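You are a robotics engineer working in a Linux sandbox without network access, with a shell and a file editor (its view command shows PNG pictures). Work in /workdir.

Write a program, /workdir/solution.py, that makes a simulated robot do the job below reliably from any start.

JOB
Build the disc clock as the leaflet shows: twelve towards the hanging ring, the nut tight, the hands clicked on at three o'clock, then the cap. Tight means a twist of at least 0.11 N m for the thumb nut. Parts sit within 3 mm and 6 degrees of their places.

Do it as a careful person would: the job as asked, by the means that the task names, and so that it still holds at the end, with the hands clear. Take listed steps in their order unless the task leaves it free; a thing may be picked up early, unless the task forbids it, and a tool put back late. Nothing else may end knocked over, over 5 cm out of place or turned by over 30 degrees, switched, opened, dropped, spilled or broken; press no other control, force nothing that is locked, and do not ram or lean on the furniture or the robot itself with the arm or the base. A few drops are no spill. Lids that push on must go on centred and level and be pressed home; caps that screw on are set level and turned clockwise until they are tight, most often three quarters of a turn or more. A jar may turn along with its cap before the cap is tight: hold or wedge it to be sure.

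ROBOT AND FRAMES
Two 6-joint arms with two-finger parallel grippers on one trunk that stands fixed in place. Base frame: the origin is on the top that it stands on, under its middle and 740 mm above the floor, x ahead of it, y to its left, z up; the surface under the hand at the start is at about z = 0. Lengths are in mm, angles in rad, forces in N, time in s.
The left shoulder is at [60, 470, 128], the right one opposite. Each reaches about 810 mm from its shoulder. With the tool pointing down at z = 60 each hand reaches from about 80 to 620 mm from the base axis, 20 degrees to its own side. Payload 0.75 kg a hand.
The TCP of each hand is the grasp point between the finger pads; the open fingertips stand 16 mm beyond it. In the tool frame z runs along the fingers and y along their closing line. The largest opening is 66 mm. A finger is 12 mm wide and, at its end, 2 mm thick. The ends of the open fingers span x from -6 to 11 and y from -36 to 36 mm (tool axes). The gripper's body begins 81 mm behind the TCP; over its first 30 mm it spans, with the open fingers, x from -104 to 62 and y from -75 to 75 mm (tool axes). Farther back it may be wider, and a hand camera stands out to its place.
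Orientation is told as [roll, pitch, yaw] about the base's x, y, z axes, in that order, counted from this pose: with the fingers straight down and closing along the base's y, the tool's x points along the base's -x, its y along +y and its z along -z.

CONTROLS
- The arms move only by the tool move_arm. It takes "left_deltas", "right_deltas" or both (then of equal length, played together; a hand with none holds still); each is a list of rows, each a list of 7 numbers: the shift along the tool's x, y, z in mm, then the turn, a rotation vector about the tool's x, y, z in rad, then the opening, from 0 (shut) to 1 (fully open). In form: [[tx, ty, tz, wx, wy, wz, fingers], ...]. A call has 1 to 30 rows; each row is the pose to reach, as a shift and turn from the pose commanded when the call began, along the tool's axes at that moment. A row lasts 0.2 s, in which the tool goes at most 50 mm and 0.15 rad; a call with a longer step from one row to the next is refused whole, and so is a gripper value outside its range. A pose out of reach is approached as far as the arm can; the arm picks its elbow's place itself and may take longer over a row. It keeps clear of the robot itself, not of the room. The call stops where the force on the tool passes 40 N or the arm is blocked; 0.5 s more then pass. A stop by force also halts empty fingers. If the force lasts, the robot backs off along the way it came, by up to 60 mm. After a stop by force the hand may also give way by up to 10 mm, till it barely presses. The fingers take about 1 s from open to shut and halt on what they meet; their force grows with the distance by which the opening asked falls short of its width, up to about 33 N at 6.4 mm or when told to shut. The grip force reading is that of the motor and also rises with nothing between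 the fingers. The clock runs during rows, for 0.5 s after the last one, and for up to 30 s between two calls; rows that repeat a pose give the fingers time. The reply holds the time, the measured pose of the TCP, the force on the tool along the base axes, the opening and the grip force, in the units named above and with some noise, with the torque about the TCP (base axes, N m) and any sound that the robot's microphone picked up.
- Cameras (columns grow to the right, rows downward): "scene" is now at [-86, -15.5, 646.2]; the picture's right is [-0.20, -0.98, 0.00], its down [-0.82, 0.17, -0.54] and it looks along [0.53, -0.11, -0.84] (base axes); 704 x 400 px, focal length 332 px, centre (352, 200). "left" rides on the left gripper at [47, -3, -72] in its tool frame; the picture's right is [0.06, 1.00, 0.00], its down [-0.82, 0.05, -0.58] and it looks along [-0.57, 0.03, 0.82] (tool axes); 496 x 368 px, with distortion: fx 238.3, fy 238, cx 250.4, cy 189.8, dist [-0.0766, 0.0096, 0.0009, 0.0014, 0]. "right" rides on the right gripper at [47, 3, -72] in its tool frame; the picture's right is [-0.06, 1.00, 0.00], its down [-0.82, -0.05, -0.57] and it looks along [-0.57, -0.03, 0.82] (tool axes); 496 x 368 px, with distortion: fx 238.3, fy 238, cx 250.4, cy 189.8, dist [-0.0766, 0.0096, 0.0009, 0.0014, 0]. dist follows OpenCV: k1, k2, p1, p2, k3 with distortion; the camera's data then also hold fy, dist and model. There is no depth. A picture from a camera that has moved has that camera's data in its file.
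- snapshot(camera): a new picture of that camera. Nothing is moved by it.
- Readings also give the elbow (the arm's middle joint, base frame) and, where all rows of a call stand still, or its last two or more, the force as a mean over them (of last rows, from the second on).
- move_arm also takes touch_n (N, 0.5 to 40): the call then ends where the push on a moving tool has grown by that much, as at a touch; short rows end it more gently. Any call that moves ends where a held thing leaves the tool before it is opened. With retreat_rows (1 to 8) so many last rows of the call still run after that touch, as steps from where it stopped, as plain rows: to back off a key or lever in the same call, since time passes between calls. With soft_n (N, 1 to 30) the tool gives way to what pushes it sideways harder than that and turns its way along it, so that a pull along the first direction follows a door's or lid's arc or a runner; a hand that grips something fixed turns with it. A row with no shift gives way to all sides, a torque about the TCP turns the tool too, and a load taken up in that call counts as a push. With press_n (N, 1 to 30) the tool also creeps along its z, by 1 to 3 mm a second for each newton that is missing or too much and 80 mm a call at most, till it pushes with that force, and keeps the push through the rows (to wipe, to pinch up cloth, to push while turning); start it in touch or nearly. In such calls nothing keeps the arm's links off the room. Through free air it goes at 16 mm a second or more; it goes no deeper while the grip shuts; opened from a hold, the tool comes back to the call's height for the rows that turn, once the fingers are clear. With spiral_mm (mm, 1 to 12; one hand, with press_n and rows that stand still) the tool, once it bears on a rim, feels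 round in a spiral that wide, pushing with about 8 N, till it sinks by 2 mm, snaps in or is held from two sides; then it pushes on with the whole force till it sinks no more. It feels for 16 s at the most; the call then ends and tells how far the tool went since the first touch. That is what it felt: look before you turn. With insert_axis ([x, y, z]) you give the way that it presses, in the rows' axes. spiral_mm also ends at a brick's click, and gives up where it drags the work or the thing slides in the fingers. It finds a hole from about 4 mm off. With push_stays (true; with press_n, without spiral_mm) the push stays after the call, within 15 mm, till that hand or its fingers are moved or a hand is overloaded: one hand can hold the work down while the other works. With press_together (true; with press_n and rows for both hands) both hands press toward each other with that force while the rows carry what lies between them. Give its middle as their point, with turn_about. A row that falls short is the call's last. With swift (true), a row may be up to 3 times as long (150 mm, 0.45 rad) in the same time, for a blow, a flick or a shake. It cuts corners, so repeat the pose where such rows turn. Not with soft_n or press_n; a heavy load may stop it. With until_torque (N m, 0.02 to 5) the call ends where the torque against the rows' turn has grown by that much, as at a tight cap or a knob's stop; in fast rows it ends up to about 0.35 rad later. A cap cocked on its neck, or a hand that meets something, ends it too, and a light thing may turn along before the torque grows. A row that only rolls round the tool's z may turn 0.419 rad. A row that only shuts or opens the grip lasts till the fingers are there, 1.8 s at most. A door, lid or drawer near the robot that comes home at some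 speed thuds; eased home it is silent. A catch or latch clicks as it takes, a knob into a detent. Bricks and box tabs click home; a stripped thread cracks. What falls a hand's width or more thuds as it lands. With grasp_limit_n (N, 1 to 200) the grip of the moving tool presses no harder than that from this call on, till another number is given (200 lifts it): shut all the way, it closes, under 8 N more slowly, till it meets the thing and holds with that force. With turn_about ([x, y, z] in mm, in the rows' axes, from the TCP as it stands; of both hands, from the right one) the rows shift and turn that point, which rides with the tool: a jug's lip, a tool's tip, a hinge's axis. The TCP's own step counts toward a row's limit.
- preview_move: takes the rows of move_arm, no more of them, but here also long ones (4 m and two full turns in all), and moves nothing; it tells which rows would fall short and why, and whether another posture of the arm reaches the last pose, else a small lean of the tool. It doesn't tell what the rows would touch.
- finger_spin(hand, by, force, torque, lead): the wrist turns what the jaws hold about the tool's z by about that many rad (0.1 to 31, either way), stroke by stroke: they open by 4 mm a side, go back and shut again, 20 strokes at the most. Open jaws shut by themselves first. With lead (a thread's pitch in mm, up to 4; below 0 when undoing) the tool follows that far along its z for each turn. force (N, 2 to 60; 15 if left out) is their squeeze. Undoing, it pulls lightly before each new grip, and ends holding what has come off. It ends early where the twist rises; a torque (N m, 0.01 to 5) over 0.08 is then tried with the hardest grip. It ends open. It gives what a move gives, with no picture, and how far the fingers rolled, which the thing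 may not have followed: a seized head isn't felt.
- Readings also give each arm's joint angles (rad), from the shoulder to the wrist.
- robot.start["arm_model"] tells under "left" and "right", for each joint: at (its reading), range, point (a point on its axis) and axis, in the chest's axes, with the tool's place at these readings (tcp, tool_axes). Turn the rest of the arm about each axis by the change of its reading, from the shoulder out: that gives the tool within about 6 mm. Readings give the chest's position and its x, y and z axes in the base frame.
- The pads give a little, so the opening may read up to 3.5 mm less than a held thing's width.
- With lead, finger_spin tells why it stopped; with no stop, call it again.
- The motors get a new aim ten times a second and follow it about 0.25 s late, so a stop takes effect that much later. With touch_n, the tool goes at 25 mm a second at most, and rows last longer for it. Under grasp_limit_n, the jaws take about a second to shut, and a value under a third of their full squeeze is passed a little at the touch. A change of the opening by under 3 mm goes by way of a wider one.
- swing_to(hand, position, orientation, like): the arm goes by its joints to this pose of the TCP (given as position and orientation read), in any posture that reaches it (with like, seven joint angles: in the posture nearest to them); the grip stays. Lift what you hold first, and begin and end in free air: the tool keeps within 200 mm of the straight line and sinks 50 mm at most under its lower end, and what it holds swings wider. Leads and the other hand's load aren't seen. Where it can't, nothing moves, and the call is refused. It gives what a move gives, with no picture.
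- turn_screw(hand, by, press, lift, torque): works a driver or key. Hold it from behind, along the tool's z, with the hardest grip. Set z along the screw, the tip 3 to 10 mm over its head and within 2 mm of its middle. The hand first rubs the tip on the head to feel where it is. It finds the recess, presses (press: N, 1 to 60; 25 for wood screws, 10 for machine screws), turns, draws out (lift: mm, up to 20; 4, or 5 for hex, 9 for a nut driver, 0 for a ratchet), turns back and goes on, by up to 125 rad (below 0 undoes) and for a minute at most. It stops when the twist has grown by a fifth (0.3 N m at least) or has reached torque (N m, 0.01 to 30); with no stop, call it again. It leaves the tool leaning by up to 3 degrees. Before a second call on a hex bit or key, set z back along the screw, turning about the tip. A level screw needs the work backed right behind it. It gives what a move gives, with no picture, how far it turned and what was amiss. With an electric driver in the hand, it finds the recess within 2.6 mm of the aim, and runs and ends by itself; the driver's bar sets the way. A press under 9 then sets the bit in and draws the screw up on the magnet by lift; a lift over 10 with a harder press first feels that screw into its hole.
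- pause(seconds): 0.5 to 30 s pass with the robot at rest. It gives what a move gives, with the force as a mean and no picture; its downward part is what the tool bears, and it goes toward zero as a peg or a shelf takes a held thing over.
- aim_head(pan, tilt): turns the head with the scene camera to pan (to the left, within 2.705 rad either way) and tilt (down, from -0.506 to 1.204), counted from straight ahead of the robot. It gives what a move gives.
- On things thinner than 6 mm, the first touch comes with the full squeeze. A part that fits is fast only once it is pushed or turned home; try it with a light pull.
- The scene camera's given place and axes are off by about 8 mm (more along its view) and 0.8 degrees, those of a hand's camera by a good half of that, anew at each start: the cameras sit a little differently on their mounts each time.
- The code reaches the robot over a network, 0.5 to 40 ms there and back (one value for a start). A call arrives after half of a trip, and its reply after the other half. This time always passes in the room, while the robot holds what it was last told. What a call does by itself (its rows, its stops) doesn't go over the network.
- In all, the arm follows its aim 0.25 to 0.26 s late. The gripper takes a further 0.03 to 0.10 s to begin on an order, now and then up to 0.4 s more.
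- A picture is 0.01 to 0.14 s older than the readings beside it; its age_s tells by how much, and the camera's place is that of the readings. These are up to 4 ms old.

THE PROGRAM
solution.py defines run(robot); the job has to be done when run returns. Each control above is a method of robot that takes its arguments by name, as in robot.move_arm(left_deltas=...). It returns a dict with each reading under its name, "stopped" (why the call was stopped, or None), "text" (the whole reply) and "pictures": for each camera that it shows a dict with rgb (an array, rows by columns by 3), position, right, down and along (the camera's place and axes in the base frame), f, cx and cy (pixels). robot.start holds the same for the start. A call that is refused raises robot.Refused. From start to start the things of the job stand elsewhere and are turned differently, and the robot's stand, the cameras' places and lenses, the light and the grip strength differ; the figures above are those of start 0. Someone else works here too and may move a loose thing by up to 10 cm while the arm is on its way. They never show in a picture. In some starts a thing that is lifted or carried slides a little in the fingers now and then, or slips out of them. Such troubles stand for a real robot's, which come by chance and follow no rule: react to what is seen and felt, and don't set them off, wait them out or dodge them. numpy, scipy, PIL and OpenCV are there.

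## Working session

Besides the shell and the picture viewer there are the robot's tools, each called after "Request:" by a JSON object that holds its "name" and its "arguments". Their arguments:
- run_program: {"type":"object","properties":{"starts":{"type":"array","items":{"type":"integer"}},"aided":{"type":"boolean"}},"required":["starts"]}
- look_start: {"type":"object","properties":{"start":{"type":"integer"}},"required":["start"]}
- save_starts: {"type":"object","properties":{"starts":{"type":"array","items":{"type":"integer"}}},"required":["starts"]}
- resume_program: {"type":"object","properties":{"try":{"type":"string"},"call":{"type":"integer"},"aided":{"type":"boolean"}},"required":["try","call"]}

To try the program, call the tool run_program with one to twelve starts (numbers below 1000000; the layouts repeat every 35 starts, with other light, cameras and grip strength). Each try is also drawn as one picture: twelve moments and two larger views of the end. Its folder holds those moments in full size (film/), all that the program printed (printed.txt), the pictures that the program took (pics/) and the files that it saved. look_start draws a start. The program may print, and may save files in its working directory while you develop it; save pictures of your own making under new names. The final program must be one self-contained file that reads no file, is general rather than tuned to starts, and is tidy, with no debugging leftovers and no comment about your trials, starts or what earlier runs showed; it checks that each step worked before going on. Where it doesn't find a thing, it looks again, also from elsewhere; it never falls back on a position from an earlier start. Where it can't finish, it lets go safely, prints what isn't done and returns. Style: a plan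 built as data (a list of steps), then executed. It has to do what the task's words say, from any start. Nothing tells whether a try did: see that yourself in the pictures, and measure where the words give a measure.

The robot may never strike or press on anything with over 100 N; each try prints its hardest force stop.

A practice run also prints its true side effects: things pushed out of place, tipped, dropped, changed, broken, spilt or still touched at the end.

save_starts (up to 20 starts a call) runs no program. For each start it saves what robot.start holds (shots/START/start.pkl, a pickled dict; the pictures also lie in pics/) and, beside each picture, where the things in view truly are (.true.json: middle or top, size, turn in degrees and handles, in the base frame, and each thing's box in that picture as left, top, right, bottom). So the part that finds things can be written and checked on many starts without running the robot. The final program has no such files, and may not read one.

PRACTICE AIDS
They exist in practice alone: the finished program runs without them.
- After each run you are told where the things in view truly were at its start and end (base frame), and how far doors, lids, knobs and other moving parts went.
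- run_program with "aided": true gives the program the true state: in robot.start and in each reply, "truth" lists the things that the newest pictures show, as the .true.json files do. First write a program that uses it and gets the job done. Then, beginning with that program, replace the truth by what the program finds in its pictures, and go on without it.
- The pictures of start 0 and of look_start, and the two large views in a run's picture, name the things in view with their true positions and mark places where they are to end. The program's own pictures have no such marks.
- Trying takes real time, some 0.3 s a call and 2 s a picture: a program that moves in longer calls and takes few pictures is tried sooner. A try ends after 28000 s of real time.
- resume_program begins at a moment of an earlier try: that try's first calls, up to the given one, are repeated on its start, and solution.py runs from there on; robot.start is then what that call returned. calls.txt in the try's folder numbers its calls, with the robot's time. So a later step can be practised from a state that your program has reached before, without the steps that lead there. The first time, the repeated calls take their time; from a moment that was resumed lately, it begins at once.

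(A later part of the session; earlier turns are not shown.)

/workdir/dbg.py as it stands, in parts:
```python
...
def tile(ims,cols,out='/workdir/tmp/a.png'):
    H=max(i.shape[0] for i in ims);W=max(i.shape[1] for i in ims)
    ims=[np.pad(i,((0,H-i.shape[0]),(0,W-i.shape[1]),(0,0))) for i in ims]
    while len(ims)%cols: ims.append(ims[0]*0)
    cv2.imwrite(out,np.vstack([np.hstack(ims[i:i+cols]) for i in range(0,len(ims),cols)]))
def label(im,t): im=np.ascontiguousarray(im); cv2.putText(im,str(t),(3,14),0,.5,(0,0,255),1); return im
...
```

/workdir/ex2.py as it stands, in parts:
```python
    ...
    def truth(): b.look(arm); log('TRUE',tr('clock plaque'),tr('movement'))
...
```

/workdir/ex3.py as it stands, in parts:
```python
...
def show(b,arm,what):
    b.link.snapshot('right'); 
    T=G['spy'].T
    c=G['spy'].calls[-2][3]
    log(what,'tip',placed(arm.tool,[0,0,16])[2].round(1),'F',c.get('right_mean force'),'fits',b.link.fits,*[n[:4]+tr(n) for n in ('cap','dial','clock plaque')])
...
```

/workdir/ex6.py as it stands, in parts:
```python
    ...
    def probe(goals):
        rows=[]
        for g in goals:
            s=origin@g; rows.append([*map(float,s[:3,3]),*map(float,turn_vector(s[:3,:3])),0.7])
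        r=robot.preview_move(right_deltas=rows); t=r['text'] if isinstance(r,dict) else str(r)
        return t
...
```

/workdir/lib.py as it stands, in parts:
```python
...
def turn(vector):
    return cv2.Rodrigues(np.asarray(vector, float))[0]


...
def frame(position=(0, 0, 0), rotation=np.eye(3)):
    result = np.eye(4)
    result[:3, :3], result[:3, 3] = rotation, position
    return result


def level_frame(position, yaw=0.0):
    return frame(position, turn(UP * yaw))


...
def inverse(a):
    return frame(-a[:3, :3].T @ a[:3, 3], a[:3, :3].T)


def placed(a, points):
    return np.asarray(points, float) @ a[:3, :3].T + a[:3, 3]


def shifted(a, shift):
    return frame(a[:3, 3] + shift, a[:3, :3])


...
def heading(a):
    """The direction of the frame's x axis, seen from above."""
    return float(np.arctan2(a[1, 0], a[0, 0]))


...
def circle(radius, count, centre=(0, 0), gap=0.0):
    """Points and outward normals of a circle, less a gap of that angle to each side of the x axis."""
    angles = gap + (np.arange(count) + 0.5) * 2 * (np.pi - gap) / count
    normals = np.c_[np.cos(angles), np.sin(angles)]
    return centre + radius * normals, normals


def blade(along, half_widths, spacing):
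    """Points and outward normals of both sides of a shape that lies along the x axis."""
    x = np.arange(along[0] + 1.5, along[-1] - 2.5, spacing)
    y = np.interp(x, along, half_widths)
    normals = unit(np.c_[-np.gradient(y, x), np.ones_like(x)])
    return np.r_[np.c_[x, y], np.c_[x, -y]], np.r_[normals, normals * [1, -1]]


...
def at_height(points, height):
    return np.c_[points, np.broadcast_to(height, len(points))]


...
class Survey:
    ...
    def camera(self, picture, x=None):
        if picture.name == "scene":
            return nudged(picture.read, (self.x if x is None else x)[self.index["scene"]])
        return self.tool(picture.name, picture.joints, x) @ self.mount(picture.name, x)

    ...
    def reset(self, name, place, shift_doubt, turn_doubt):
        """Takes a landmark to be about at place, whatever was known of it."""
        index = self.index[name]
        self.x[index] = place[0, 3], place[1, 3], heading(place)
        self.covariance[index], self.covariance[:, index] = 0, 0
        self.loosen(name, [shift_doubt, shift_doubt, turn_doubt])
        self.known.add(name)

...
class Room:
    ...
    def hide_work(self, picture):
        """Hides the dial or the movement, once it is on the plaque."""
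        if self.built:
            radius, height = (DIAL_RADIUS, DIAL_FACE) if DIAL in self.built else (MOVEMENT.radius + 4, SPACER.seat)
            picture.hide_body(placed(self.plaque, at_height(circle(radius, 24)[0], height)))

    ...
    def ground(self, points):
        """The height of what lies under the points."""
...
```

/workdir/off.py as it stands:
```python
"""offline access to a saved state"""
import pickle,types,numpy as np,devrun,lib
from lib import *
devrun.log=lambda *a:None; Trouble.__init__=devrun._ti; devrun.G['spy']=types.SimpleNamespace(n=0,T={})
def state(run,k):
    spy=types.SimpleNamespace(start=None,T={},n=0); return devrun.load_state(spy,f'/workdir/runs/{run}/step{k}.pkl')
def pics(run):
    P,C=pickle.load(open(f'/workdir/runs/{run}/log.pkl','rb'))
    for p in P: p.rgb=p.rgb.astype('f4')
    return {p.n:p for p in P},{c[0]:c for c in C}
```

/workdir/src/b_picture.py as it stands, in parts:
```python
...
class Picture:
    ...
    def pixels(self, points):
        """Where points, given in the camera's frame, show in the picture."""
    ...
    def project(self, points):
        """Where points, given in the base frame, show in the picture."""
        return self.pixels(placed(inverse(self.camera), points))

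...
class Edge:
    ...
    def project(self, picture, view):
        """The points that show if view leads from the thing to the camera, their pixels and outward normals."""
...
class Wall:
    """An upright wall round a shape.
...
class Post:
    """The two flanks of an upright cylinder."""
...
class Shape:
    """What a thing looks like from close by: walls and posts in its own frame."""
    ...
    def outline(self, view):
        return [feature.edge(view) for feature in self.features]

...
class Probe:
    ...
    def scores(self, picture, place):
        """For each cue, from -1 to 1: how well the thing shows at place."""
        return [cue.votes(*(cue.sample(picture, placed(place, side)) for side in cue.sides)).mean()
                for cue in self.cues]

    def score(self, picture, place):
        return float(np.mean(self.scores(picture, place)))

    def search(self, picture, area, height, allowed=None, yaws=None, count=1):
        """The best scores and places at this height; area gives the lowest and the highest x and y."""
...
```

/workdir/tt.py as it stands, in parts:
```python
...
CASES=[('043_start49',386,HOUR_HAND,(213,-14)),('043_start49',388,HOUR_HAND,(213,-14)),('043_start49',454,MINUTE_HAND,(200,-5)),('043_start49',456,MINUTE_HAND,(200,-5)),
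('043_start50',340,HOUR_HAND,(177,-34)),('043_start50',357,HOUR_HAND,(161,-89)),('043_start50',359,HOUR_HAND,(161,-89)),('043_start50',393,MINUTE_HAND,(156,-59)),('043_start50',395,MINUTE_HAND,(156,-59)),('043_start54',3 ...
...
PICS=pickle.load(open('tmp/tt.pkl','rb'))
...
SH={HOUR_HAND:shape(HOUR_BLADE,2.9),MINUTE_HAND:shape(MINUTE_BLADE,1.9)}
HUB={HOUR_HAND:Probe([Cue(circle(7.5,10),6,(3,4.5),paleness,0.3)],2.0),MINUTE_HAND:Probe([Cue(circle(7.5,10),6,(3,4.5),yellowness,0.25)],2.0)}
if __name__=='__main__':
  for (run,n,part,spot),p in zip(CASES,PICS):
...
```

```bash
cd /workdir && cat > tt2.py <<'EOF'
from tt import *
import sys
def lt(b,part,p,rough):
    eye=p.camera[:3,3]; ray=rough[:3,3]+6*UP-eye; fits=[]
    for h in (0,BOARD_TOP,PLAQUE_TOP,DIAL_FACE):
        spot=(eye+ray*(h+6-eye[2])/ray[2])*[1,1,0]
        if h not in b.room.ground(spot+at_height(circle(7,8)[0],0)): continue
        for roll,rise,pitches in ((0,4,(part.droop,-0.05,-0.3)),(180,4,(0,-0.3)),(90,7.5,(0.1,-0.15)),(-90,7.5,(0.1,-0.15))):
            poses=[frame((0,0,0),turn((0,pi,0))@turn((roll*DEG,0,0)))@frame(-4*UP) for pi in pitches]
            g=[level_frame(spot+(h+rise)*UP,y)@q for y in np.arange(0,360,4)*DEG for q in poses]
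            f=SH[part].fit(p,p.camera,g,(9,9),[2,2,1.2,0.07,0.07,0.05],tries=2); f.tag=(h,roll); fits.append(f)
    return sorted(fits,key=lambda f:-f.merit)
ims=[]
for (run,n,part,spot),p in zip(CASES,PICS):
    b=state(run,9); b.survey.reset('plaque',p.plaque,1,1); b.survey.reset('board',p.board,1,1)
    t=p.truth[part.name]; spot=np.array(spot); t0=time.time(); c=p.clear.copy(); b.room.hide_work(p)
    f=HUB[part].search(p,(spot-70,spot+70),4,b.room.may_lie,count=6); p.clear=c
    print(run,n,part.name,t['centre'],t['yaw'],t['tilt']); allf=[]
    for s,g in f:
        fs=lt(b,part,p,g)
        if not fs: continue
        x=fs[0]; allf.append(x)
        if x.merit>0.42: print(f"   {s:.2f} {placed(x.frame,4*UP)} y{heading(x.frame)/DEG:.0f} t{np.arccos(x.frame[2,2])/DEG:.0f} q{x.quality:.2f} n{x.expected['thing']} col{np.round(part.probe.scores(p,x.frame),2)} hub{HUB[part].score(p,level_frame(placed(x.frame,4*UP)-6*UP)):.2f} |",' '.join(f'{y.tag}{y.merit:.2f}' for y in fs[:3]))
    x=max(allf,key=lambda f:f.merit); c=p.project(placed(x.frame,[15,0,4])); ims.append(label(show(p,x,2.5,[c[0]-70,c[1]-55,c[0]+70,c[1]+55],mask=False),f'{n} {x.tag}'))
print(time.time()-t0); tile(ims,4)
EOF
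python3 tt2.py
```

```text
043_start49 386 hour hand [223.0, -42.0, 4.0] 172.0 180
   0.79 [236.6 -39.4   4.1] y173 t179 q0.85 n93 col[1.  0.8] hub1.00 | (0, 180)0.75 (0, 0)0.63 (0, 90)0.38
   0.37 [258.9 -49.9   7.8] y-175 t85 q0.64 n74 col[-0.3  0.2] hub-0.16 | (0, -90)0.49 (0, 180)0.21 (0, 90)0.20
043_start49 388 hour hand [223.0, -42.0, 4.0] 172.0 180
   0.65 [235.8 -39.8   4.4] y173 t177 q0.86 n93 col[1.  0.8] hub0.74 | (0, 180)0.71 (0, 0)0.54 (0, 90)0.33
   0.30 [171.  -22.3   8. ] y-13 t84 q0.56 n72 col[ 0.5 -0. ] hub0.31 | (0, -90)0.45 (20.0, -90)0.33 (0, 90)0.21
043_start49 454 minute hand [229.0, -10.0, 25.0] 123.0 90
   0.57 [242.7 -25.7   3.8] y131 t17 q0.56 n113 col[0.4 0.8] hub0.53 | (0, 0)0.45 (20.0, 90)0.40 (0, -90)0.39
   0.52 [168.3  37.1  27.6] y92 t96 q0.85 n98 col[0.3 0. ] hub0.39 | (20.0, 90)0.59 (0, 90)0.55 (20.0, -90)0.52
   0.47 [168.   42.8  26.5] y92 t97 q0.84 n98 col[-0.2 -0.1] hub0.27 | (20.0, 90)0.59 (0, -90)0.50 (20.0, -90)0.44
043_start49 456 minute hand [229.0, -10.0, 25.0] 123.0 90
   0.61 [248.9 -26.    7.9] y127 t85 q0.54 n107 col[0.4 0.8] hub0.52 | (0, -90)0.43 (20.0, -90)0.41 (20.0, 180)0.38
   0.56 [167.   47.6   7.9] y-86 t87 q0.81 n98 col[-0.3 -0.1] hub0.13 | (0, -90)0.64 (20.0, 90)0.63 (20.0, -90)0.62
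   0.54 [166.5  54.4   7.4] y-86 t95 q0.82 n98 col[ 0.3 -0. ] hub0.20 | (0, -90)0.66 (0, 90)0.64 (20.0, 90)0.63
043_start50 340 hour hand [172.0, -77.0, 7.0] -92.0 7
   0.65 [170.5 -82.2   7.8] y-180 t83 q0.64 n74 col[ 0.7 -0.2] hub0.52 | (0, 90)0.46 (0, -90)0.46 (9.0, 90)0.46
   0.63 [173.7 -60.8   4.6] y-91 t177 q0.94 n93 col[1. 1.] hub0.89 | (0, 180)0.71 (0, 0)0.67 (0, 90)0.35
   0.42 [197.4 -82.4  16.9] y-0 t83 q0.64 n74 col[ 0.3 -0.2] hub0.10 | (9.0, -90)0.47 (9.0, 90)0.38 (9.0, 0)0.17
043_start50 357 hour hand [160.0, -110.0, 19.0] -94.0 17
   0.68 [161.5 -94.3  13.7] y-94 t15 q0.96 n93 col[1. 1.] hub0.74 | (9.0, 0)0.82 (9.0, 180)0.63 (9.0, 90)0.35
   0.42 [ 140.1 -128.6   16.6] y-5 t89 q0.57 n74 col[-0.2  0.2] hub0.01 | (9.0, -90)0.44 (9.0, 0)0.25 (9.0, 180)0.22
043_start50 359 hour hand [160.0, -110.0, 19.0] -94.0 17
   0.65 [161.4 -94.6  14.8] y-94 t16 q0.96 n93 col[1. 1.] hub0.46 | (9.0, 0)0.79 (9.0, 180)0.57 (9.0, 90)0.23
043_start50 393 minute hand [175.0, -68.0, 5.0] -176.0 90
   0.85 [152.8 -67.6   7.2] y1 t92 q0.92 n98 col[0.4 0.2] hub0.96 | (0, 90)0.68 (0, -90)0.37 (0, 180)0.35
   0.34 [142.  -21.3   7.6] y-20 t88 q0.65 n113 col[0.2 0.5] hub0.03 | (0, 90)0.51 (0, -90)0.40 (0, 180)0.23
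   0.32 [173.1 -28.9   7.4] y169 t92 q0.62 n113 col[0.1 0.4] hub0.00 | (0, -90)0.45 (0, 90)0.37 (0, 180)0.26
   0.32 [163.6 -26.3   7.3] y163 t91 q0.60 n113 col[0.2 0.4] hub0.01 | (0, -90)0.47 (0, 90)0.41 (0, 180)0.29
   0.31 [190.2 -34.3   7.7] y169 t89 q0.67 n113 col[0.2 0.4] hub0.03 | (0, -90)0.51 (0, 90)0.36 (0, 0)0.24
043_start50 395 minute hand [175.0, -68.0, 5.0] -176.0 90
   0.89 [152.8 -67.7   7.3] y-5 t88 q0.65 n98 col[0.8 0.1] hub0.98 | (0, -90)0.44 (0, 90)0.42 (0, 180)0.39
   0.33 [ 97.3 -87.4   8.4] y-91 t75 q0.71 n91 col[0.2 0. ] hub0.28 | (0, 90)0.43 (0, -90)0.43 (9.0, -90)0.42
   0.33 [110.4   7.3   8. ] y72 t83 q0.68 n98 col[0. 0.] hub-0.09 | (0, -90)0.55 (20.0, 90)0.50 (20.0, -90)0.36
   0.32 [163.4 -27.1   7.6] y-20 t88 q0.73 n113 col[0.2 0.4] hub0.04 | (0, 90)0.55 (0, -90)0.47 (0, 180)0.30
   0.32 [157.3 -25.4   7.6] y-20 t89 q0.66 n113 col[0.2 0.4] hub0.01 | (0, 90)0.53 (0, -90)0.34 (0, 180)0.31
   0.31 [134.6 -19.4   7.6] y-12 t91 q0.68 n113 col[0.2 0.3] hub-0.00 | (0, 90)0.50 (0, -90)0.49 (0, 0)0.33
043_start54 324 hour hand [210.0, -78.0, 12.0] -29.0 84
   0.62 [189.  -33.8  27.8] y16 t88 q0.59 n74 col[-0.2 -0.5] hub-0.17 | (20.0, 90)0.46 (20.0, 180)0.37 (20.0, -90)0.31
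   0.44 [197.2 -86.6  16.1] y-180 t96 q0.65 n74 col[ 0.5 -0.2] hub-0.08 | (9.0, 90)0.44 (9.0, -90)0.22 (9.0, 180)0.22
   0.42 [166.1 -44.3  27.9] y19 t72 q0.78 n74 col[-0.1  0.2] hub-0.53 | (20.0, -90)0.49 (20.0, 90)0.27 (20.0, 180)0.24
   0.41 [219.4 -48.4   7.9] y-161 t83 q0.65 n72 col[0.2 0. ] hub0.44 | (0, 90)0.55 (0, -90)0.50 (0, 180)0.17
   0.39 [203.1 -73.2   7.6] y-23 t88 q0.66 n74 col[0.5 0.8] hub0.60 | (0, 90)0.54 (0, -90)0.52 (0, 180)0.36
043_start54 326 hour hand [210.0, -78.0, 12.0] -29.0 84
   0.64 [192.5 -34.1  28.2] y16 t86 q0.65 n74 col[-0.2 -0.5] hub-0.10 | (20.0, 90)0.48 (20.0, 180)0.31 (20.0, 0)0.29
   0.46 [197.  -87.8  16.9] y-179 t81 q0.66 n74 col[ 0.4 -0.1] hub0.00 | (9.0, 90)0.45 (9.0, -90)0.36 (9.0, 180)0.20
   0.43 [203.7 -72.6   6.8] y-26 t100 q0.66 n74 col[ 0.3 -0. ] hub0.73 | (0, 90)0.45 (0, -90)0.37 (0, 180)0.36
   0.42 [179.4 -41.1  28.3] y21 t75 q0.66 n74 col[-0.   0.1] hub-0.68 | (20.0, -90)0.44 (20.0, 0)0.30 (20.0, 90)0.27
   0.40 [163.7 -37.8  26.7] y21 t100 q0.61 n74 col[ 0.3 -0.2] hub0.15 | (20.0, 90)0.43 (20.0, -90)0.40 (20.0, 0)0.35
5.548144340515137
```

View /workdir/tmp/a.png

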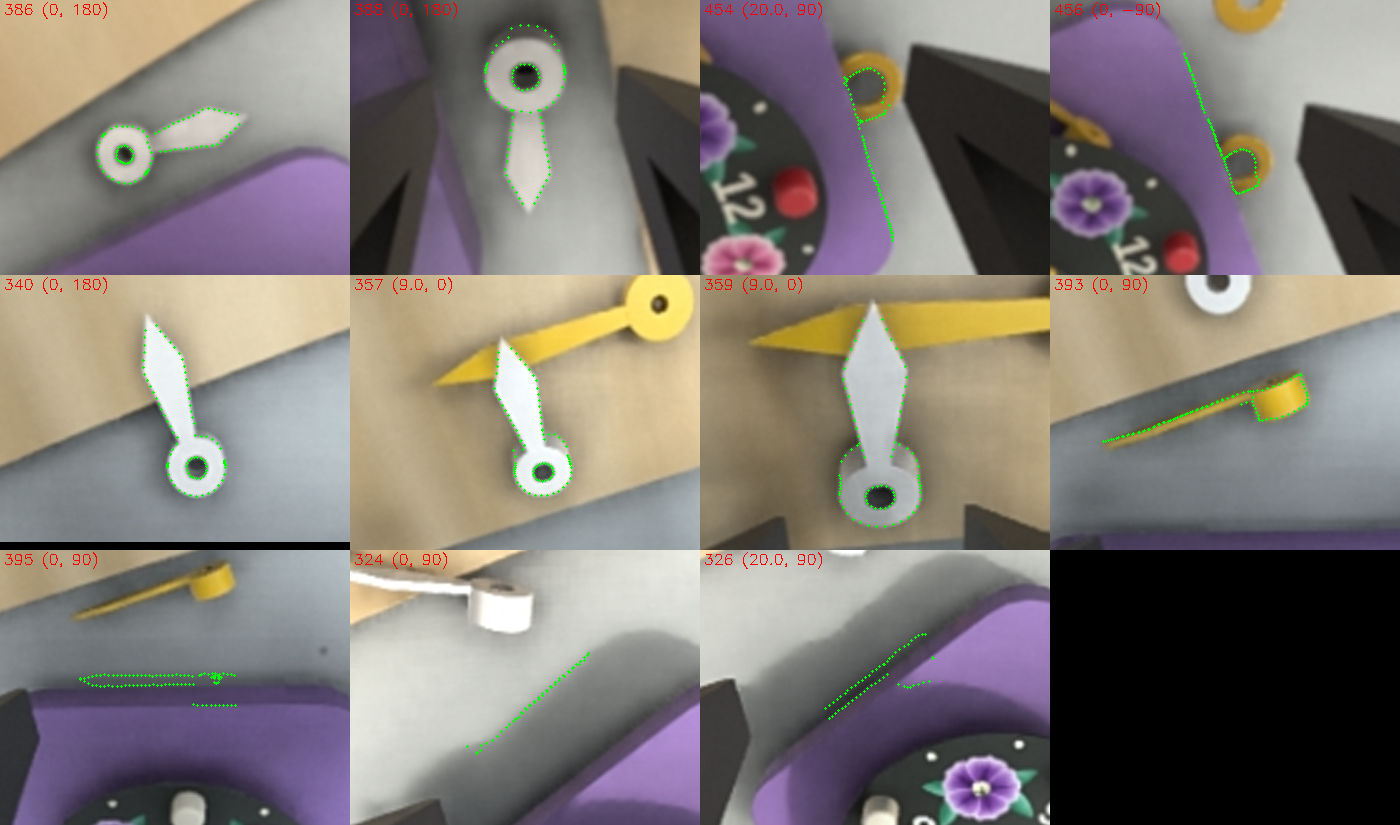

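```bash
cd /workdir && cat > tt3.py <<'EOF'
from tt import *
import sys
Q={HOUR_HAND:(paleness,0.04),MINUTE_HAND:(yellowness,0.03)}
def signed(p,quality,soft):
    smooth=cv2.GaussianBlur(quality(p.rgb).astype('f4'),(0,0),0.8)
    across, down = (cv2.Sobel(smooth, cv2.CV_32F, *order, scale=1 / 8) for order in ((1, 0), (0, 1)))
    size=np.hypot(across,down)
    out=[]
    for a in np.arange(24)*15*DEG:
        d=-(across*np.cos(a)+down*np.sin(a)); out.append(d*np.abs(d)/(size+1e-6)/(size+soft))
    return np.array(out,'f4')
def match(shape,p,maps,guesses,reach):
    room=inverse(p.camera); found=[]
    for g in guesses:
        total=np.zeros((2*reach+1,2*reach+1)); n=0
        for e in shape.outline(room@g):
            _,px,ac=e.project(p,room@g); n+=len(px)
            ways=np.rint(np.arctan2(ac[:,1],ac[:,0])/(15*DEG)).astype(int)%24
            for w,(c,r) in zip(ways,np.rint(px).astype(int)): total+=maps[w,r:r+total.shape[0],c:c+total.shape[1]]
        r,c=np.unravel_index(total.argmax(),total.shape)
        spots=p.pixels(placed(room,g[:3,3]+np.eye(3,k=-1)))
        sh=np.linalg.lstsq((spots[1:]-spots[0]).T,np.subtract([c,r],reach),rcond=1e-3)[0]
        found.append((total.max()/max(n,60),shifted(g,np.r_[sh,0])))
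    return sorted(found,key=lambda e:-e[0])
def shape(outline,bore): return Shape(Wall(circle(7.45,28),0.2,7.9),Post(7.45,1.5,7),Wall(blade(*outline,1.5),7.3,8))
SH2={HOUR_HAND:shape(HOUR_BLADE,2.9),MINUTE_HAND:shape(MINUTE_BLADE,1.9)}
def lt(b,part,p,rough,maps):
    eye=p.camera[:3,3]; ray=rough[:3,3]+6*UP-eye; fits=[]
    for h in (0,BOARD_TOP,PLAQUE_TOP,DIAL_FACE):
        spot=(eye+ray*(h+6-eye[2])/ray[2])*[1,1,0]
        if h not in b.room.ground(spot+at_height(circle(7,8)[0],0)): continue
        for roll,rise,pitches in ((0,4,(part.droop,-0.05,-0.3)),(180,4,(0,-0.3)),(90,7.5,(0.1,-0.15)),(-90,7.5,(0.1,-0.15))):
            poses=[frame((0,0,0),turn((0,pi,0))@turn((roll*DEG,0,0)))@frame(-4*UP) for pi in pitches]
            g=[level_frame(spot+(h+rise)*UP,y)@q for y in np.arange(0,360,3)*DEG for q in poses]
            s,f=match(SH2[part],p,maps,g,10)[0]; fits.append((s,f,(h,roll)))
    return sorted(fits,key=lambda f:-f[0])
if __name__=='__main__':
  ims=[]
  for (run,n,part,spot),p in zip(CASES,PICS):
    b=state(run,9); b.survey.reset('plaque',p.plaque,1,1); b.survey.reset('board',p.board,1,1)
    t=p.truth[part.name]; spot=np.array(spot); t0=time.time(); c=p.clear.copy(); b.room.hide_work(p)
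    f=HUB[part].search(p,(spot-70,spot+70),4,b.room.may_lie,count=6); p.clear=c
    maps=np.pad(signed(p,*Q[part])*p.clear,((0,0),(10,10),(10,10)))
    print(run,n,part.name,t['centre'],t['yaw'],t['tilt']); allf=[]
    for s,g in f:
        fs=lt(b,part,p,g,maps)
        if fs: allf.append((s,fs))
    allf.sort(key=lambda e:-e[1][0][0])
    for s,fs in allf[:3]:
        x=fs[0][1]; print(f"   {s:.2f} {placed(x,4*UP)} y{heading(x)/DEG:.0f} t{np.arccos(x[2,2])/DEG:.0f} hub{HUB[part].score(p,level_frame(placed(x,4*UP)-6*UP)):.2f} |",' '.join(f'{y[2]}{y[0]:.2f}' for y in fs[:3]))
    _,x,tag=allf[0][1][0]; c=p.project(placed(x,[15,0,4])); im=show(p,None,2.5,mask=False); v=inverse(p.camera)@x
    for e in SH2[part].outline(v):
        for a in e.project(p,v)[1]: cv2.circle(im,tuple(int(k) for k in (a+.5)*2.5),1,(0,255,0),-1)
    ims.append(label(im[max(0,int((c[1]-55)*2.5)):int((c[1]+55)*2.5),max(0,int((c[0]-70)*2.5)):int((c[0]+70)*2.5)],f'{n} {tag}'))
  print(time.time()-t0); tile(ims,4)
EOF
python3 tt3.py
```

```text
043_start49 386 hour hand [223.0, -42.0, 4.0] 172.0 180
   0.79 [236.8 -39.3   4. ] y174 t180 hub1.00 | (0, 180)0.75 (0, 0)0.74 (0, 90)0.34
   0.65 [213.2 -34.    4. ] y-18 t15 hub0.57 | (0, 0)0.30 (0, 180)0.30 (0, 90)0.30
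   0.32 [164.6   3.    4. ] y-81 t17 hub0.38 | (0, 0)0.28 (0, 180)0.27 (0, 90)0.20
043_start49 388 hour hand [223.0, -42.0, 4.0] 172.0 180
   0.65 [235.4 -39.3   4. ] y174 t15 hub0.83 | (0, 0)0.67 (0, 180)0.65 (0, 90)0.47
   0.62 [216.  -34.8   4. ] y-18 t17 hub0.61 | (0, 0)0.29 (0, 90)0.27 (0, 180)0.27
   0.29 [136.8 -21.6   7.5] y60 t90 hub0.22 | (0, -90)0.25 (0, 0)0.21 (0, 90)0.20
043_start49 454 minute hand [229.0, -10.0, 25.0] 123.0 90
   0.57 [247.  -26.    7.5] y120 t90 hub0.57 | (0, -90)0.55 (0, 90)0.54 (0, 0)0.54
   0.48 [231.7 -20.5  24. ] y120 t9 hub0.35 | (20.0, 0)0.46 (20.0, 180)0.41 (20.0, -90)0.40
   0.52 [164.9  38.1   4. ] y129 t180 hub0.51 | (0, 180)0.36 (20.0, 180)0.34 (20.0, 0)0.34
043_start49 456 minute hand [229.0, -10.0, 25.0] 123.0 90
   0.61 [246.5 -25.1   4. ] y129 t163 hub0.56 | (0, 180)0.56 (0, -90)0.56 (0, 0)0.55
   0.54 [234.7 -18.7  27.5] y120 t90 hub0.27 | (20.0, -90)0.45 (20.0, 0)0.41 (20.0, 180)0.40
   0.56 [164.7  40.6  24. ] y12 t3 hub0.63 | (20.0, 0)0.45 (20.0, 180)0.43 (0, 0)0.36
043_start50 340 hour hand [172.0, -77.0, 7.0] -92.0 7
   0.63 [173.7 -60.2   4. ] y-90 t180 hub0.89 | (0, 180)0.77 (0, 0)0.76 (0, -90)0.30
   0.65 [173.1 -82.8   7.5] y-87 t90 hub0.76 | (0, -90)0.36 (0, 90)0.34 (9.0, 90)0.33
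   0.42 [197.  -83.6  16.5] y0 t90 hub0.27 | (9.0, -90)0.29 (9.0, 90)0.27 (9.0, 180)0.23
043_start50 357 hour hand [160.0, -110.0, 19.0] -94.0 17
   0.68 [161.3 -94.3  13. ] y-93 t17 hub0.61 | (9.0, 0)0.75 (9.0, 180)0.71 (9.0, 90)0.39
   0.78 [ 160.9 -112.7   16.5] y93 t90 hub0.81 | (9.0, -90)0.33 (9.0, 180)0.33 (9.0, 0)0.33
   0.38 [196.6 -87.5  16.5] y180 t90 hub0.34 | (9.0, 90)0.26 (9.0, -90)0.24 (9.0, 0)0.21
043_start50 359 hour hand [160.0, -110.0, 19.0] -94.0 17
   0.65 [161.1 -94.   13. ] y-93 t17 hub0.48 | (9.0, 0)0.70 (9.0, 180)0.62 (9.0, 90)0.40
   0.79 [ 163.  -115.2   13. ] y102 t15 hub0.58 | (9.0, 0)0.31 (9.0, 180)0.31 (9.0, -90)0.29
   0.53 [ 141.2 -114.4   16.5] y-3 t90 hub0.49 | (9.0, 90)0.26 (9.0, 0)0.23 (9.0, 180)0.23
043_start50 393 minute hand [175.0, -68.0, 5.0] -176.0 90
   0.85 [152.2 -66.7   7.5] y3 t90 hub1.00 | (0, 90)0.76 (0, 180)0.57 (0, 0)0.51
   0.34 [140.8 -28.8   7.5] y-18 t90 hub0.35 | (0, -90)0.25 (0, 0)0.25 (0, 180)0.22
   0.31 [177.  -38.5   7.5] y168 t90 hub0.37 | (0, 90)0.25 (0, 0)0.24 (0, 180)0.22
043_start50 395 minute hand [175.0, -68.0, 5.0] -176.0 90
   0.89 [152.2 -66.7   7.5] y3 t90 hub0.99 | (0, 90)0.74 (0, 180)0.66 (0, 0)0.60
   0.33 [102.7   7.    4. ] y69 t17 hub0.31 | (0, 0)0.28 (20.0, 0)0.28 (20.0, 180)0.27
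   0.32 [170.9 -37.6   7.5] y168 t90 hub0.31 | (0, 90)0.24 (0, -90)0.24 (0, 0)0.23
043_start54 324 hour hand [210.0, -78.0, 12.0] -29.0 84
   0.39 [203.1 -72.8   7.5] y-24 t90 hub0.77 | (0, 90)0.63 (0, -90)0.32 (0, 0)0.28
   0.44 [197.1 -87.5  16.5] y180 t90 hub0.14 | (9.0, 90)0.36 (9.0, 180)0.26 (9.0, 0)0.25
   0.42 [167.  -34.8  27.5] y21 t90 hub0.46 | (20.0, 90)0.35 (20.0, 180)0.30 (20.0, 0)0.29
043_start54 326 hour hand [210.0, -78.0, 12.0] -29.0 84
   0.43 [203.5 -73.1   7.5] y-27 t90 hub0.61 | (0, 90)0.59 (0, -90)0.36 (0, 0)0.32
   0.64 [188.7 -27.7  27.5] y-159 t90 hub0.68 | (20.0, -90)0.37 (20.0, 90)0.36 (20.0, 0)0.33
   0.40 [168.1 -34.4  27.5] y21 t90 hub0.46 | (20.0, 90)0.36 (20.0, 0)0.32 (20.0, 180)0.31
5.507176399230957
```

View /workdir/tmp/a.png

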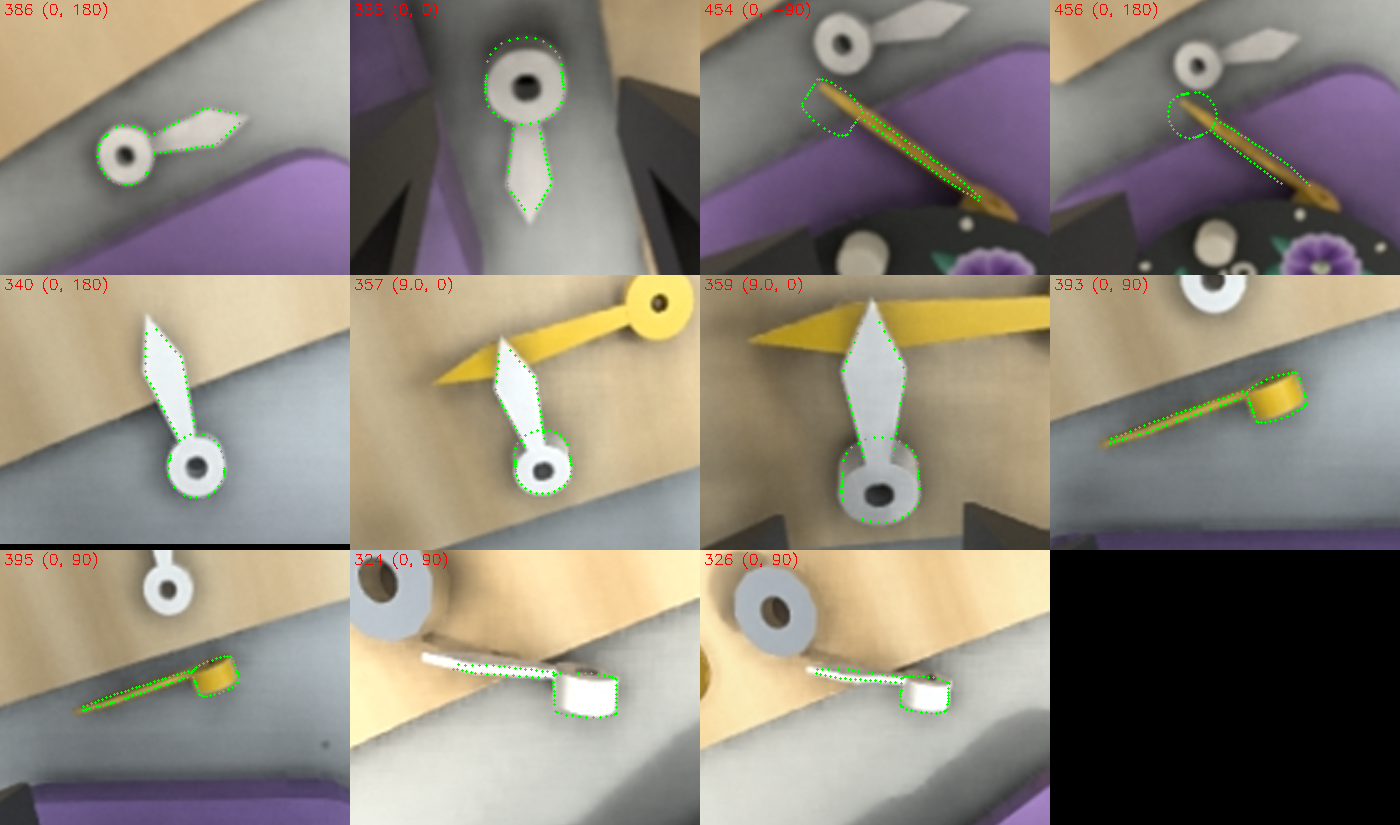

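```bash
cd /workdir && ls && wc -l src/*.py && awk 'length>120' src/*.py && cat dev_stub.py && cat build.py && cat devrun.py
```

```text
__pycache__
an1.py
an2.py
an20.py
an21.py
an3.py
an4.py
an5.py
an6.py
an7.py
an8.py
an9.py
build.py
dbg.py
dev.py
dev_stub.py
devrun.py
endv.py
ex1.py
ex2.py
ex3.py
ex4.py
ex5.py
ex6.py
ex7.py
grid.py
holds.py
k1.py
kin.py
lg.py
lib.py
mont.py
mont2.py
off.py
pics
pv.py
runs
shots
solution.py
src
start0
sub.py
t1.py
t10.py
t11.py
t12.py
t13.py
t14.py
t2.py
t3.py
t30.py
t4.py
t5.py
t6.py
t7.py
t8.py
t9.py
tab.py
tc.py
tcd.py
th.py
ti.py
tl.py
tl2.py
tmp
tp.py
tt.py
tt2.py
tt3.py
tw.py
v.py
vis.py
x.py
yaws.py
z.py
  146 src/a_geometry.py
  373 src/b_picture.py
  218 src/c_survey.py
  212 src/d_arm.py
   98 src/e_parts.py
  157 src/f_room.py
  228 src/g_scout.py
  454 src/h_builder.py
   54 src/i_plan.py
 1940 total
import sys; sys.path.insert(0,'/workdir')
import devrun,lib
def run(robot): devrun.main(robot)
import glob,sys
parts=sorted(glob.glob('/workdir/src/*.py'))
text=''.join(open(p).read() for p in parts)
open('/workdir/lib.py','w').write(text)
if 'final' in sys.argv: open('/workdir/solution.py','w').write(text)
"""dev wrapper: logs calls, pictures and fits; saves the state before each step"""
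import pickle,time,traceback,functools,copy,numpy as np,cv2
import lib
from lib import *
from dbg import tframe,truthplace
np.set_printoptions(precision=1,suppress=True,linewidth=200)
NAMES={'movement':'clock movement','spacer':'rubber spacer','dial':'painted dial','washer':'brass washer','nut':'thumb nut','hour hand':'hour hand','minute hand':'minute hand','cap':'centre cap'}
PARTS={p.name:p for p in (MOVEMENT,SPACER,DIAL,WASHER,NUT,HOUR_HAND,MINUTE_HAND,CAP)}
G=dict(troubles=[],depth=0,pics=[],spy=None,log=None)
def log(*a): G['log'].write(f"{G['spy'].n:4d} "+' '*G['depth']+' '.join(str(x) for x in a)+'\n'); G['log'].flush()
def fr(f): return 'None' if f is None else f"{f[:3,3]} y{heading(f)/DEG:.1f} t{lean(f)/DEG:.1f}"
def tr(n):
    t=G['spy'].T.get(NAMES.get(n,n)); return '' if t is None else f"<{tframe(t)[:3,3]} y{heading(tframe(t))/DEG:.0f} t{t['tilt']}>"
class Spy:
    def __init__(s,robot):
        s.r=robot; s.start=robot.start; s.Refused=robot.Refused; s.T={}; s.calls=[]; s.n=0; s.note(robot.start)
    def note(s,r):
        for t in r.get('truth',[]): s.T[t['name']]=t
    def __getattr__(s,k):
        f=getattr(s.r,k)
        def g(**a):
            r=f(**a); s.n+=1
            if k=='snapshot': s.note(r)
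            s.calls.append((s.n,k,a,{q:v for q,v in r.items() if q not in('pictures','truth')}))
            for l in r['text'].split('\n'):
                if l.startswith(('heard','stopped')) or 'short' in l: log('!!',l[:150])
            return r
        return g
def wrap(cls,name,fmt=None,enter=None):
    f=getattr(cls,name)
    @functools.wraps(f)
    def g(self,*a,**k):
        if enter: log(name,'>',enter(self,*a,**k))
        G['depth']+=1
        try: r=f(self,*a,**k)
        finally: G['depth']-=1
        try:
            if fmt: log(name,fmt(self,r,*a,**k))
        except Exception as e: log(name,'LOGERR',repr(e))
        return r
    setattr(cls,name,g)
def e6(arm,goal): d=difference(goal,arm.tool); return f"{d[:3]} {d[3:]/DEG}"
def keep(p):
    for q in G['pics'][1:-3]:
        if q.name!='scene' or q.n>8: q.__dict__.pop('edge_maps',None); q.rgb=q.rgb.astype('u1',copy=False)
    if not any(p is q for q in G['pics'][-3:]): p.n=G['spy'].n; p.fits=[]; p.truth=dict(G['spy'].T); G['pics'].append(p)
def reg(s,r,p,*a): keep(p)
_r=Survey.register
def _reg(s,p,*a): _r(s,p,*a); (keep(p) if not hasattr(p,'n') else 0); p.mount=None if p.name=='scene' else s.mount(p.name)
Survey.register=_reg
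def _sl(s,r,p): p.plaque=s.place('plaque'); p.board=s.place('board'); return f"#{p.n} {p.name} {p.landmarks} {'MISSING '+str(r) if r else ''} pl {fr(p.plaque)} {tr('clock plaque')}"
wrap(Survey,'sight_landmarks',_sl)
wrap(Survey,'measure_fingers',lambda s,r,p:f"{s.mounted} {s.x[s.index[p.name]][8:11]}")
def _fit(s,r,p,eye,g,*a,**k):
    if hasattr(p,'fits'): p.fits.append((np.vstack([e.found for _,e in r.edges]),r.frame,r.quality))
    return f"#{getattr(p,'n',0)} {fr(r.frame)} q{r.quality:.2f} m{r.merit:.2f} s{r.surprise:.0f}"
wrap(Shape,'fit',_fit)
wrap(Probe,'search',lambda s,r,p,*a,**k:f"#{p.n} "+' '.join(f"{a:.2f}{f[:2,3].round()}" for a,f in r))
wrap(Scout,'travel',lambda s,r,arm,g:f"{arm.side} {g[:3,3]} J5 {arm.joints[5]:.2f} err {difference(g,arm.tool)[:3]} clr {s.room.gaps(arm,arm.joints).round()} w{arm.width}")
wrap(Scout,'locate',lambda s,r,part,p,*a,**k:f"{part.name} {fr(r)} {tr(part.name)}"+('' if r is None else f" probe {part.probe.score(p,r):.2f}"))
wrap(Builder,'check_hold',lambda s,r,arm,p,**k:f"{fr(arm.held)} w{arm.width}",lambda s,arm,p,**k:f"was {fr(arm.held)} truth-in-tool {placed(inverse(arm.tool),tframe(G['spy'].T[NAMES[arm.load.name]])[:3,3]) if NAMES[arm.load.name] in G['spy'].T else ''} {tr(arm.load.name)}")
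wrap(Scout,'inspect',lambda s,r,arm,part:f"{part.name} {fr(None if r[0] is None else inverse(s.room.seat(part))@r[0])} {tr(part.name)} {tr('clock plaque')}")
for n in ('pick_up','put_on','lower','press_on'): wrap(Builder,n,None,lambda s,arm,part,*a:part.name)
wrap(Builder,'is_as_believed',lambda s,r,arm:f"{r} {st(arm)}")
wrap(Builder,'lay_down',None,lambda s,arm:arm.load.name)
for n in ('shift_dial','turn_dial'): wrap(Builder,n,None,lambda s,*a:'')
def rel(n):
    T=G['spy'].T; return round(wrapped(heading(tframe(T[n]))-heading(tframe(T['clock plaque'])))/DEG) if n in T and 'clock plaque' in T else None
wrap(Builder,'twist_nut',lambda s,r,arm,tq:f"{tq} {r} before: nut {rel('thumb nut')} dial {rel('painted dial')} {st(arm)}")
_ti=Trouble.__init__
def _tinit(s,*a):
    _ti(s,*a); import sys
    if sys._getframe(1).f_code.co_name!='reach' or sys._getframe(3).f_code.co_name!='travel': log('TROUBLE',*a); G['troubles'].append(f"{G['spy'].n}:{a[0]}")
Trouble.__init__=_tinit
_rd=Arm.read
def _read(s,r): _rd(s,r); s.twist=r[s.side+'_ft_torque'][2]
Arm.read=_read
def st(arm):
    t=arm.tool; pl=arm.survey.place('plaque')[:3,3]
    if arm.load: where=f"part {placed(t,arm.held[:3,3])-pl}"
    else: p=placed(t,[0,0,16]); where=f"tip {p-pl if apart(p,pl)<30 else p}"
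    return f"{where} F{arm.push_back:.1f} T{arm.twist:.2f} w{arm.width}"
wrap(Arm,'land',lambda s,r,end,pt,*a:f"{placed(s.tool,pt)-placed(s.survey.tool(s.side,end),pt)} {st(s)}")
wrap(Arm,'go',lambda s,r,g,*a,**k:f"err {difference(g,s.tool)[:3]} {st(s)}")
wrap(Arm,'come_down',lambda s,r,g,*a,**k:f"err {difference(g,s.tool)[:3]} {st(s)}")
for n in ('push','wiggle','grip'): wrap(Arm,n,lambda s,r,a,*b,**k:f"{np.round(a,1)} {b if b else ''} {st(s)}")
wrap(Arm,'roll',lambda s,r,a,*b,**k:f"{a:.2f} {st(s)} J5 {s.joints[5]:.3f} lag {(s.aim[5]-s.joints[5])/DEG:.2f}")
_c=Arm.creep
def _creep(s,*a,**k):
    r=_c(s,*a,**k)
    import sys
    if sys._getframe(1).f_code.co_name=='lower': log('step',st(s))
    return r
Arm.creep=_creep
def save_state(b,k):
    P=lambda v:[p.name for p in v]
    arms={s:{q:(v.name if q=='load' and v else v) for q,v in a.__dict__.items() if q not in('link','survey','chain')} for s,a in b.arms.items()}
    room={q:v for q,v in b.room.__dict__.items() if q not in('link','survey','built')}
    rest={q:v for q,v in b.__dict__.items() if q not in('survey','room','arms','link','offered','clicked','laid')}
    pickle.dump(dict(S=b.survey,arms=arms,room=room,built=P(b.room.built),offered=P(b.offered),fits=b.link.snaps-b.link.pops,rest=rest,n=G['spy'].n,T=G['spy'].T),open(f'step{k}.pkl','wb'))
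def load_state(spy,path):
    d=pickle.load(open(path,'rb')); b=Builder.__new__(Builder); b.survey=d['S']; b.__dict__.update(d['rest']); b.link=Link(spy)
    P=lambda k:[PARTS[n] for n in d.get(k,[])]
    b.room=Room(b.link,b.survey); b.room.__dict__.update(d['room']); b.room.built=set(P('built')); b.offered=set(P('offered')); b.link.snaps=d.get('fits',len(P('clicked'))); b.arms={}
    for q in ('drags','doubts','missed'): b.__dict__.setdefault(q,[])
    b.laid={}
    for s,v in d['arms'].items():
        a=Arm.__new__(Arm); a.load=a.held=None; a.push_back=0; a.lead=np.zeros(6); a.__dict__.update(v); a.load=PARTS.get(a.load); a.link,a.survey,a.chain=b.link,b.survey,b.survey.chains[s]; b.arms[s]=a
    if 'sought' not in b.__dict__: b.sought=set(PARTS); b.origin=None; b.survey.mounted={'left','right'}
    spy.n=d['n']; spy.T.update(d['T']); return b
def dump():
    out=[]
    for p in G['pics']:
        q=copy.copy(p); q.__dict__.pop('edge_maps',None); q.rgb=p.rgb.astype('u1'); out.append(q)
    pickle.dump((out,G['spy'].calls),open('log.pkl','wb'))
def main(robot,first=0,last=99,state=None,extra=None):
    spy=G['spy']=Spy(robot); G['log']=open('log.txt','w'); t0=time.time()
    b=Builder(spy) if state is None else load_state(spy,f"/workdir/runs/{state.split(':')[0]}/step{(state.split(':')+[first])[1]}.pkl")
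    marks=[]
    try:
        for k,(name,action,args) in enumerate(lib.PLAN):
            if first<=k<=last:
                save_state(b,k); log('=====',k,name); marks.append(f'{k}@{spy.n}')
                t=lib.perform(b,action,args)
                if t: raise t
        save_state(b,last+1); marks.append(f'end@{spy.n}')
        if extra: extra(b)
        print('OK',' '.join(marks),b.doubts,'snaps',b.link.snaps,'pops',b.link.pops)
    except Exception as e:
        log(traceback.format_exc()); print('FAIL',repr(e),' '.join(marks),spy.n)
    finally: dump(); print(G['troubles'][:12],'real',round(time.time()-t0),'cpu',round(time.process_time()))
```

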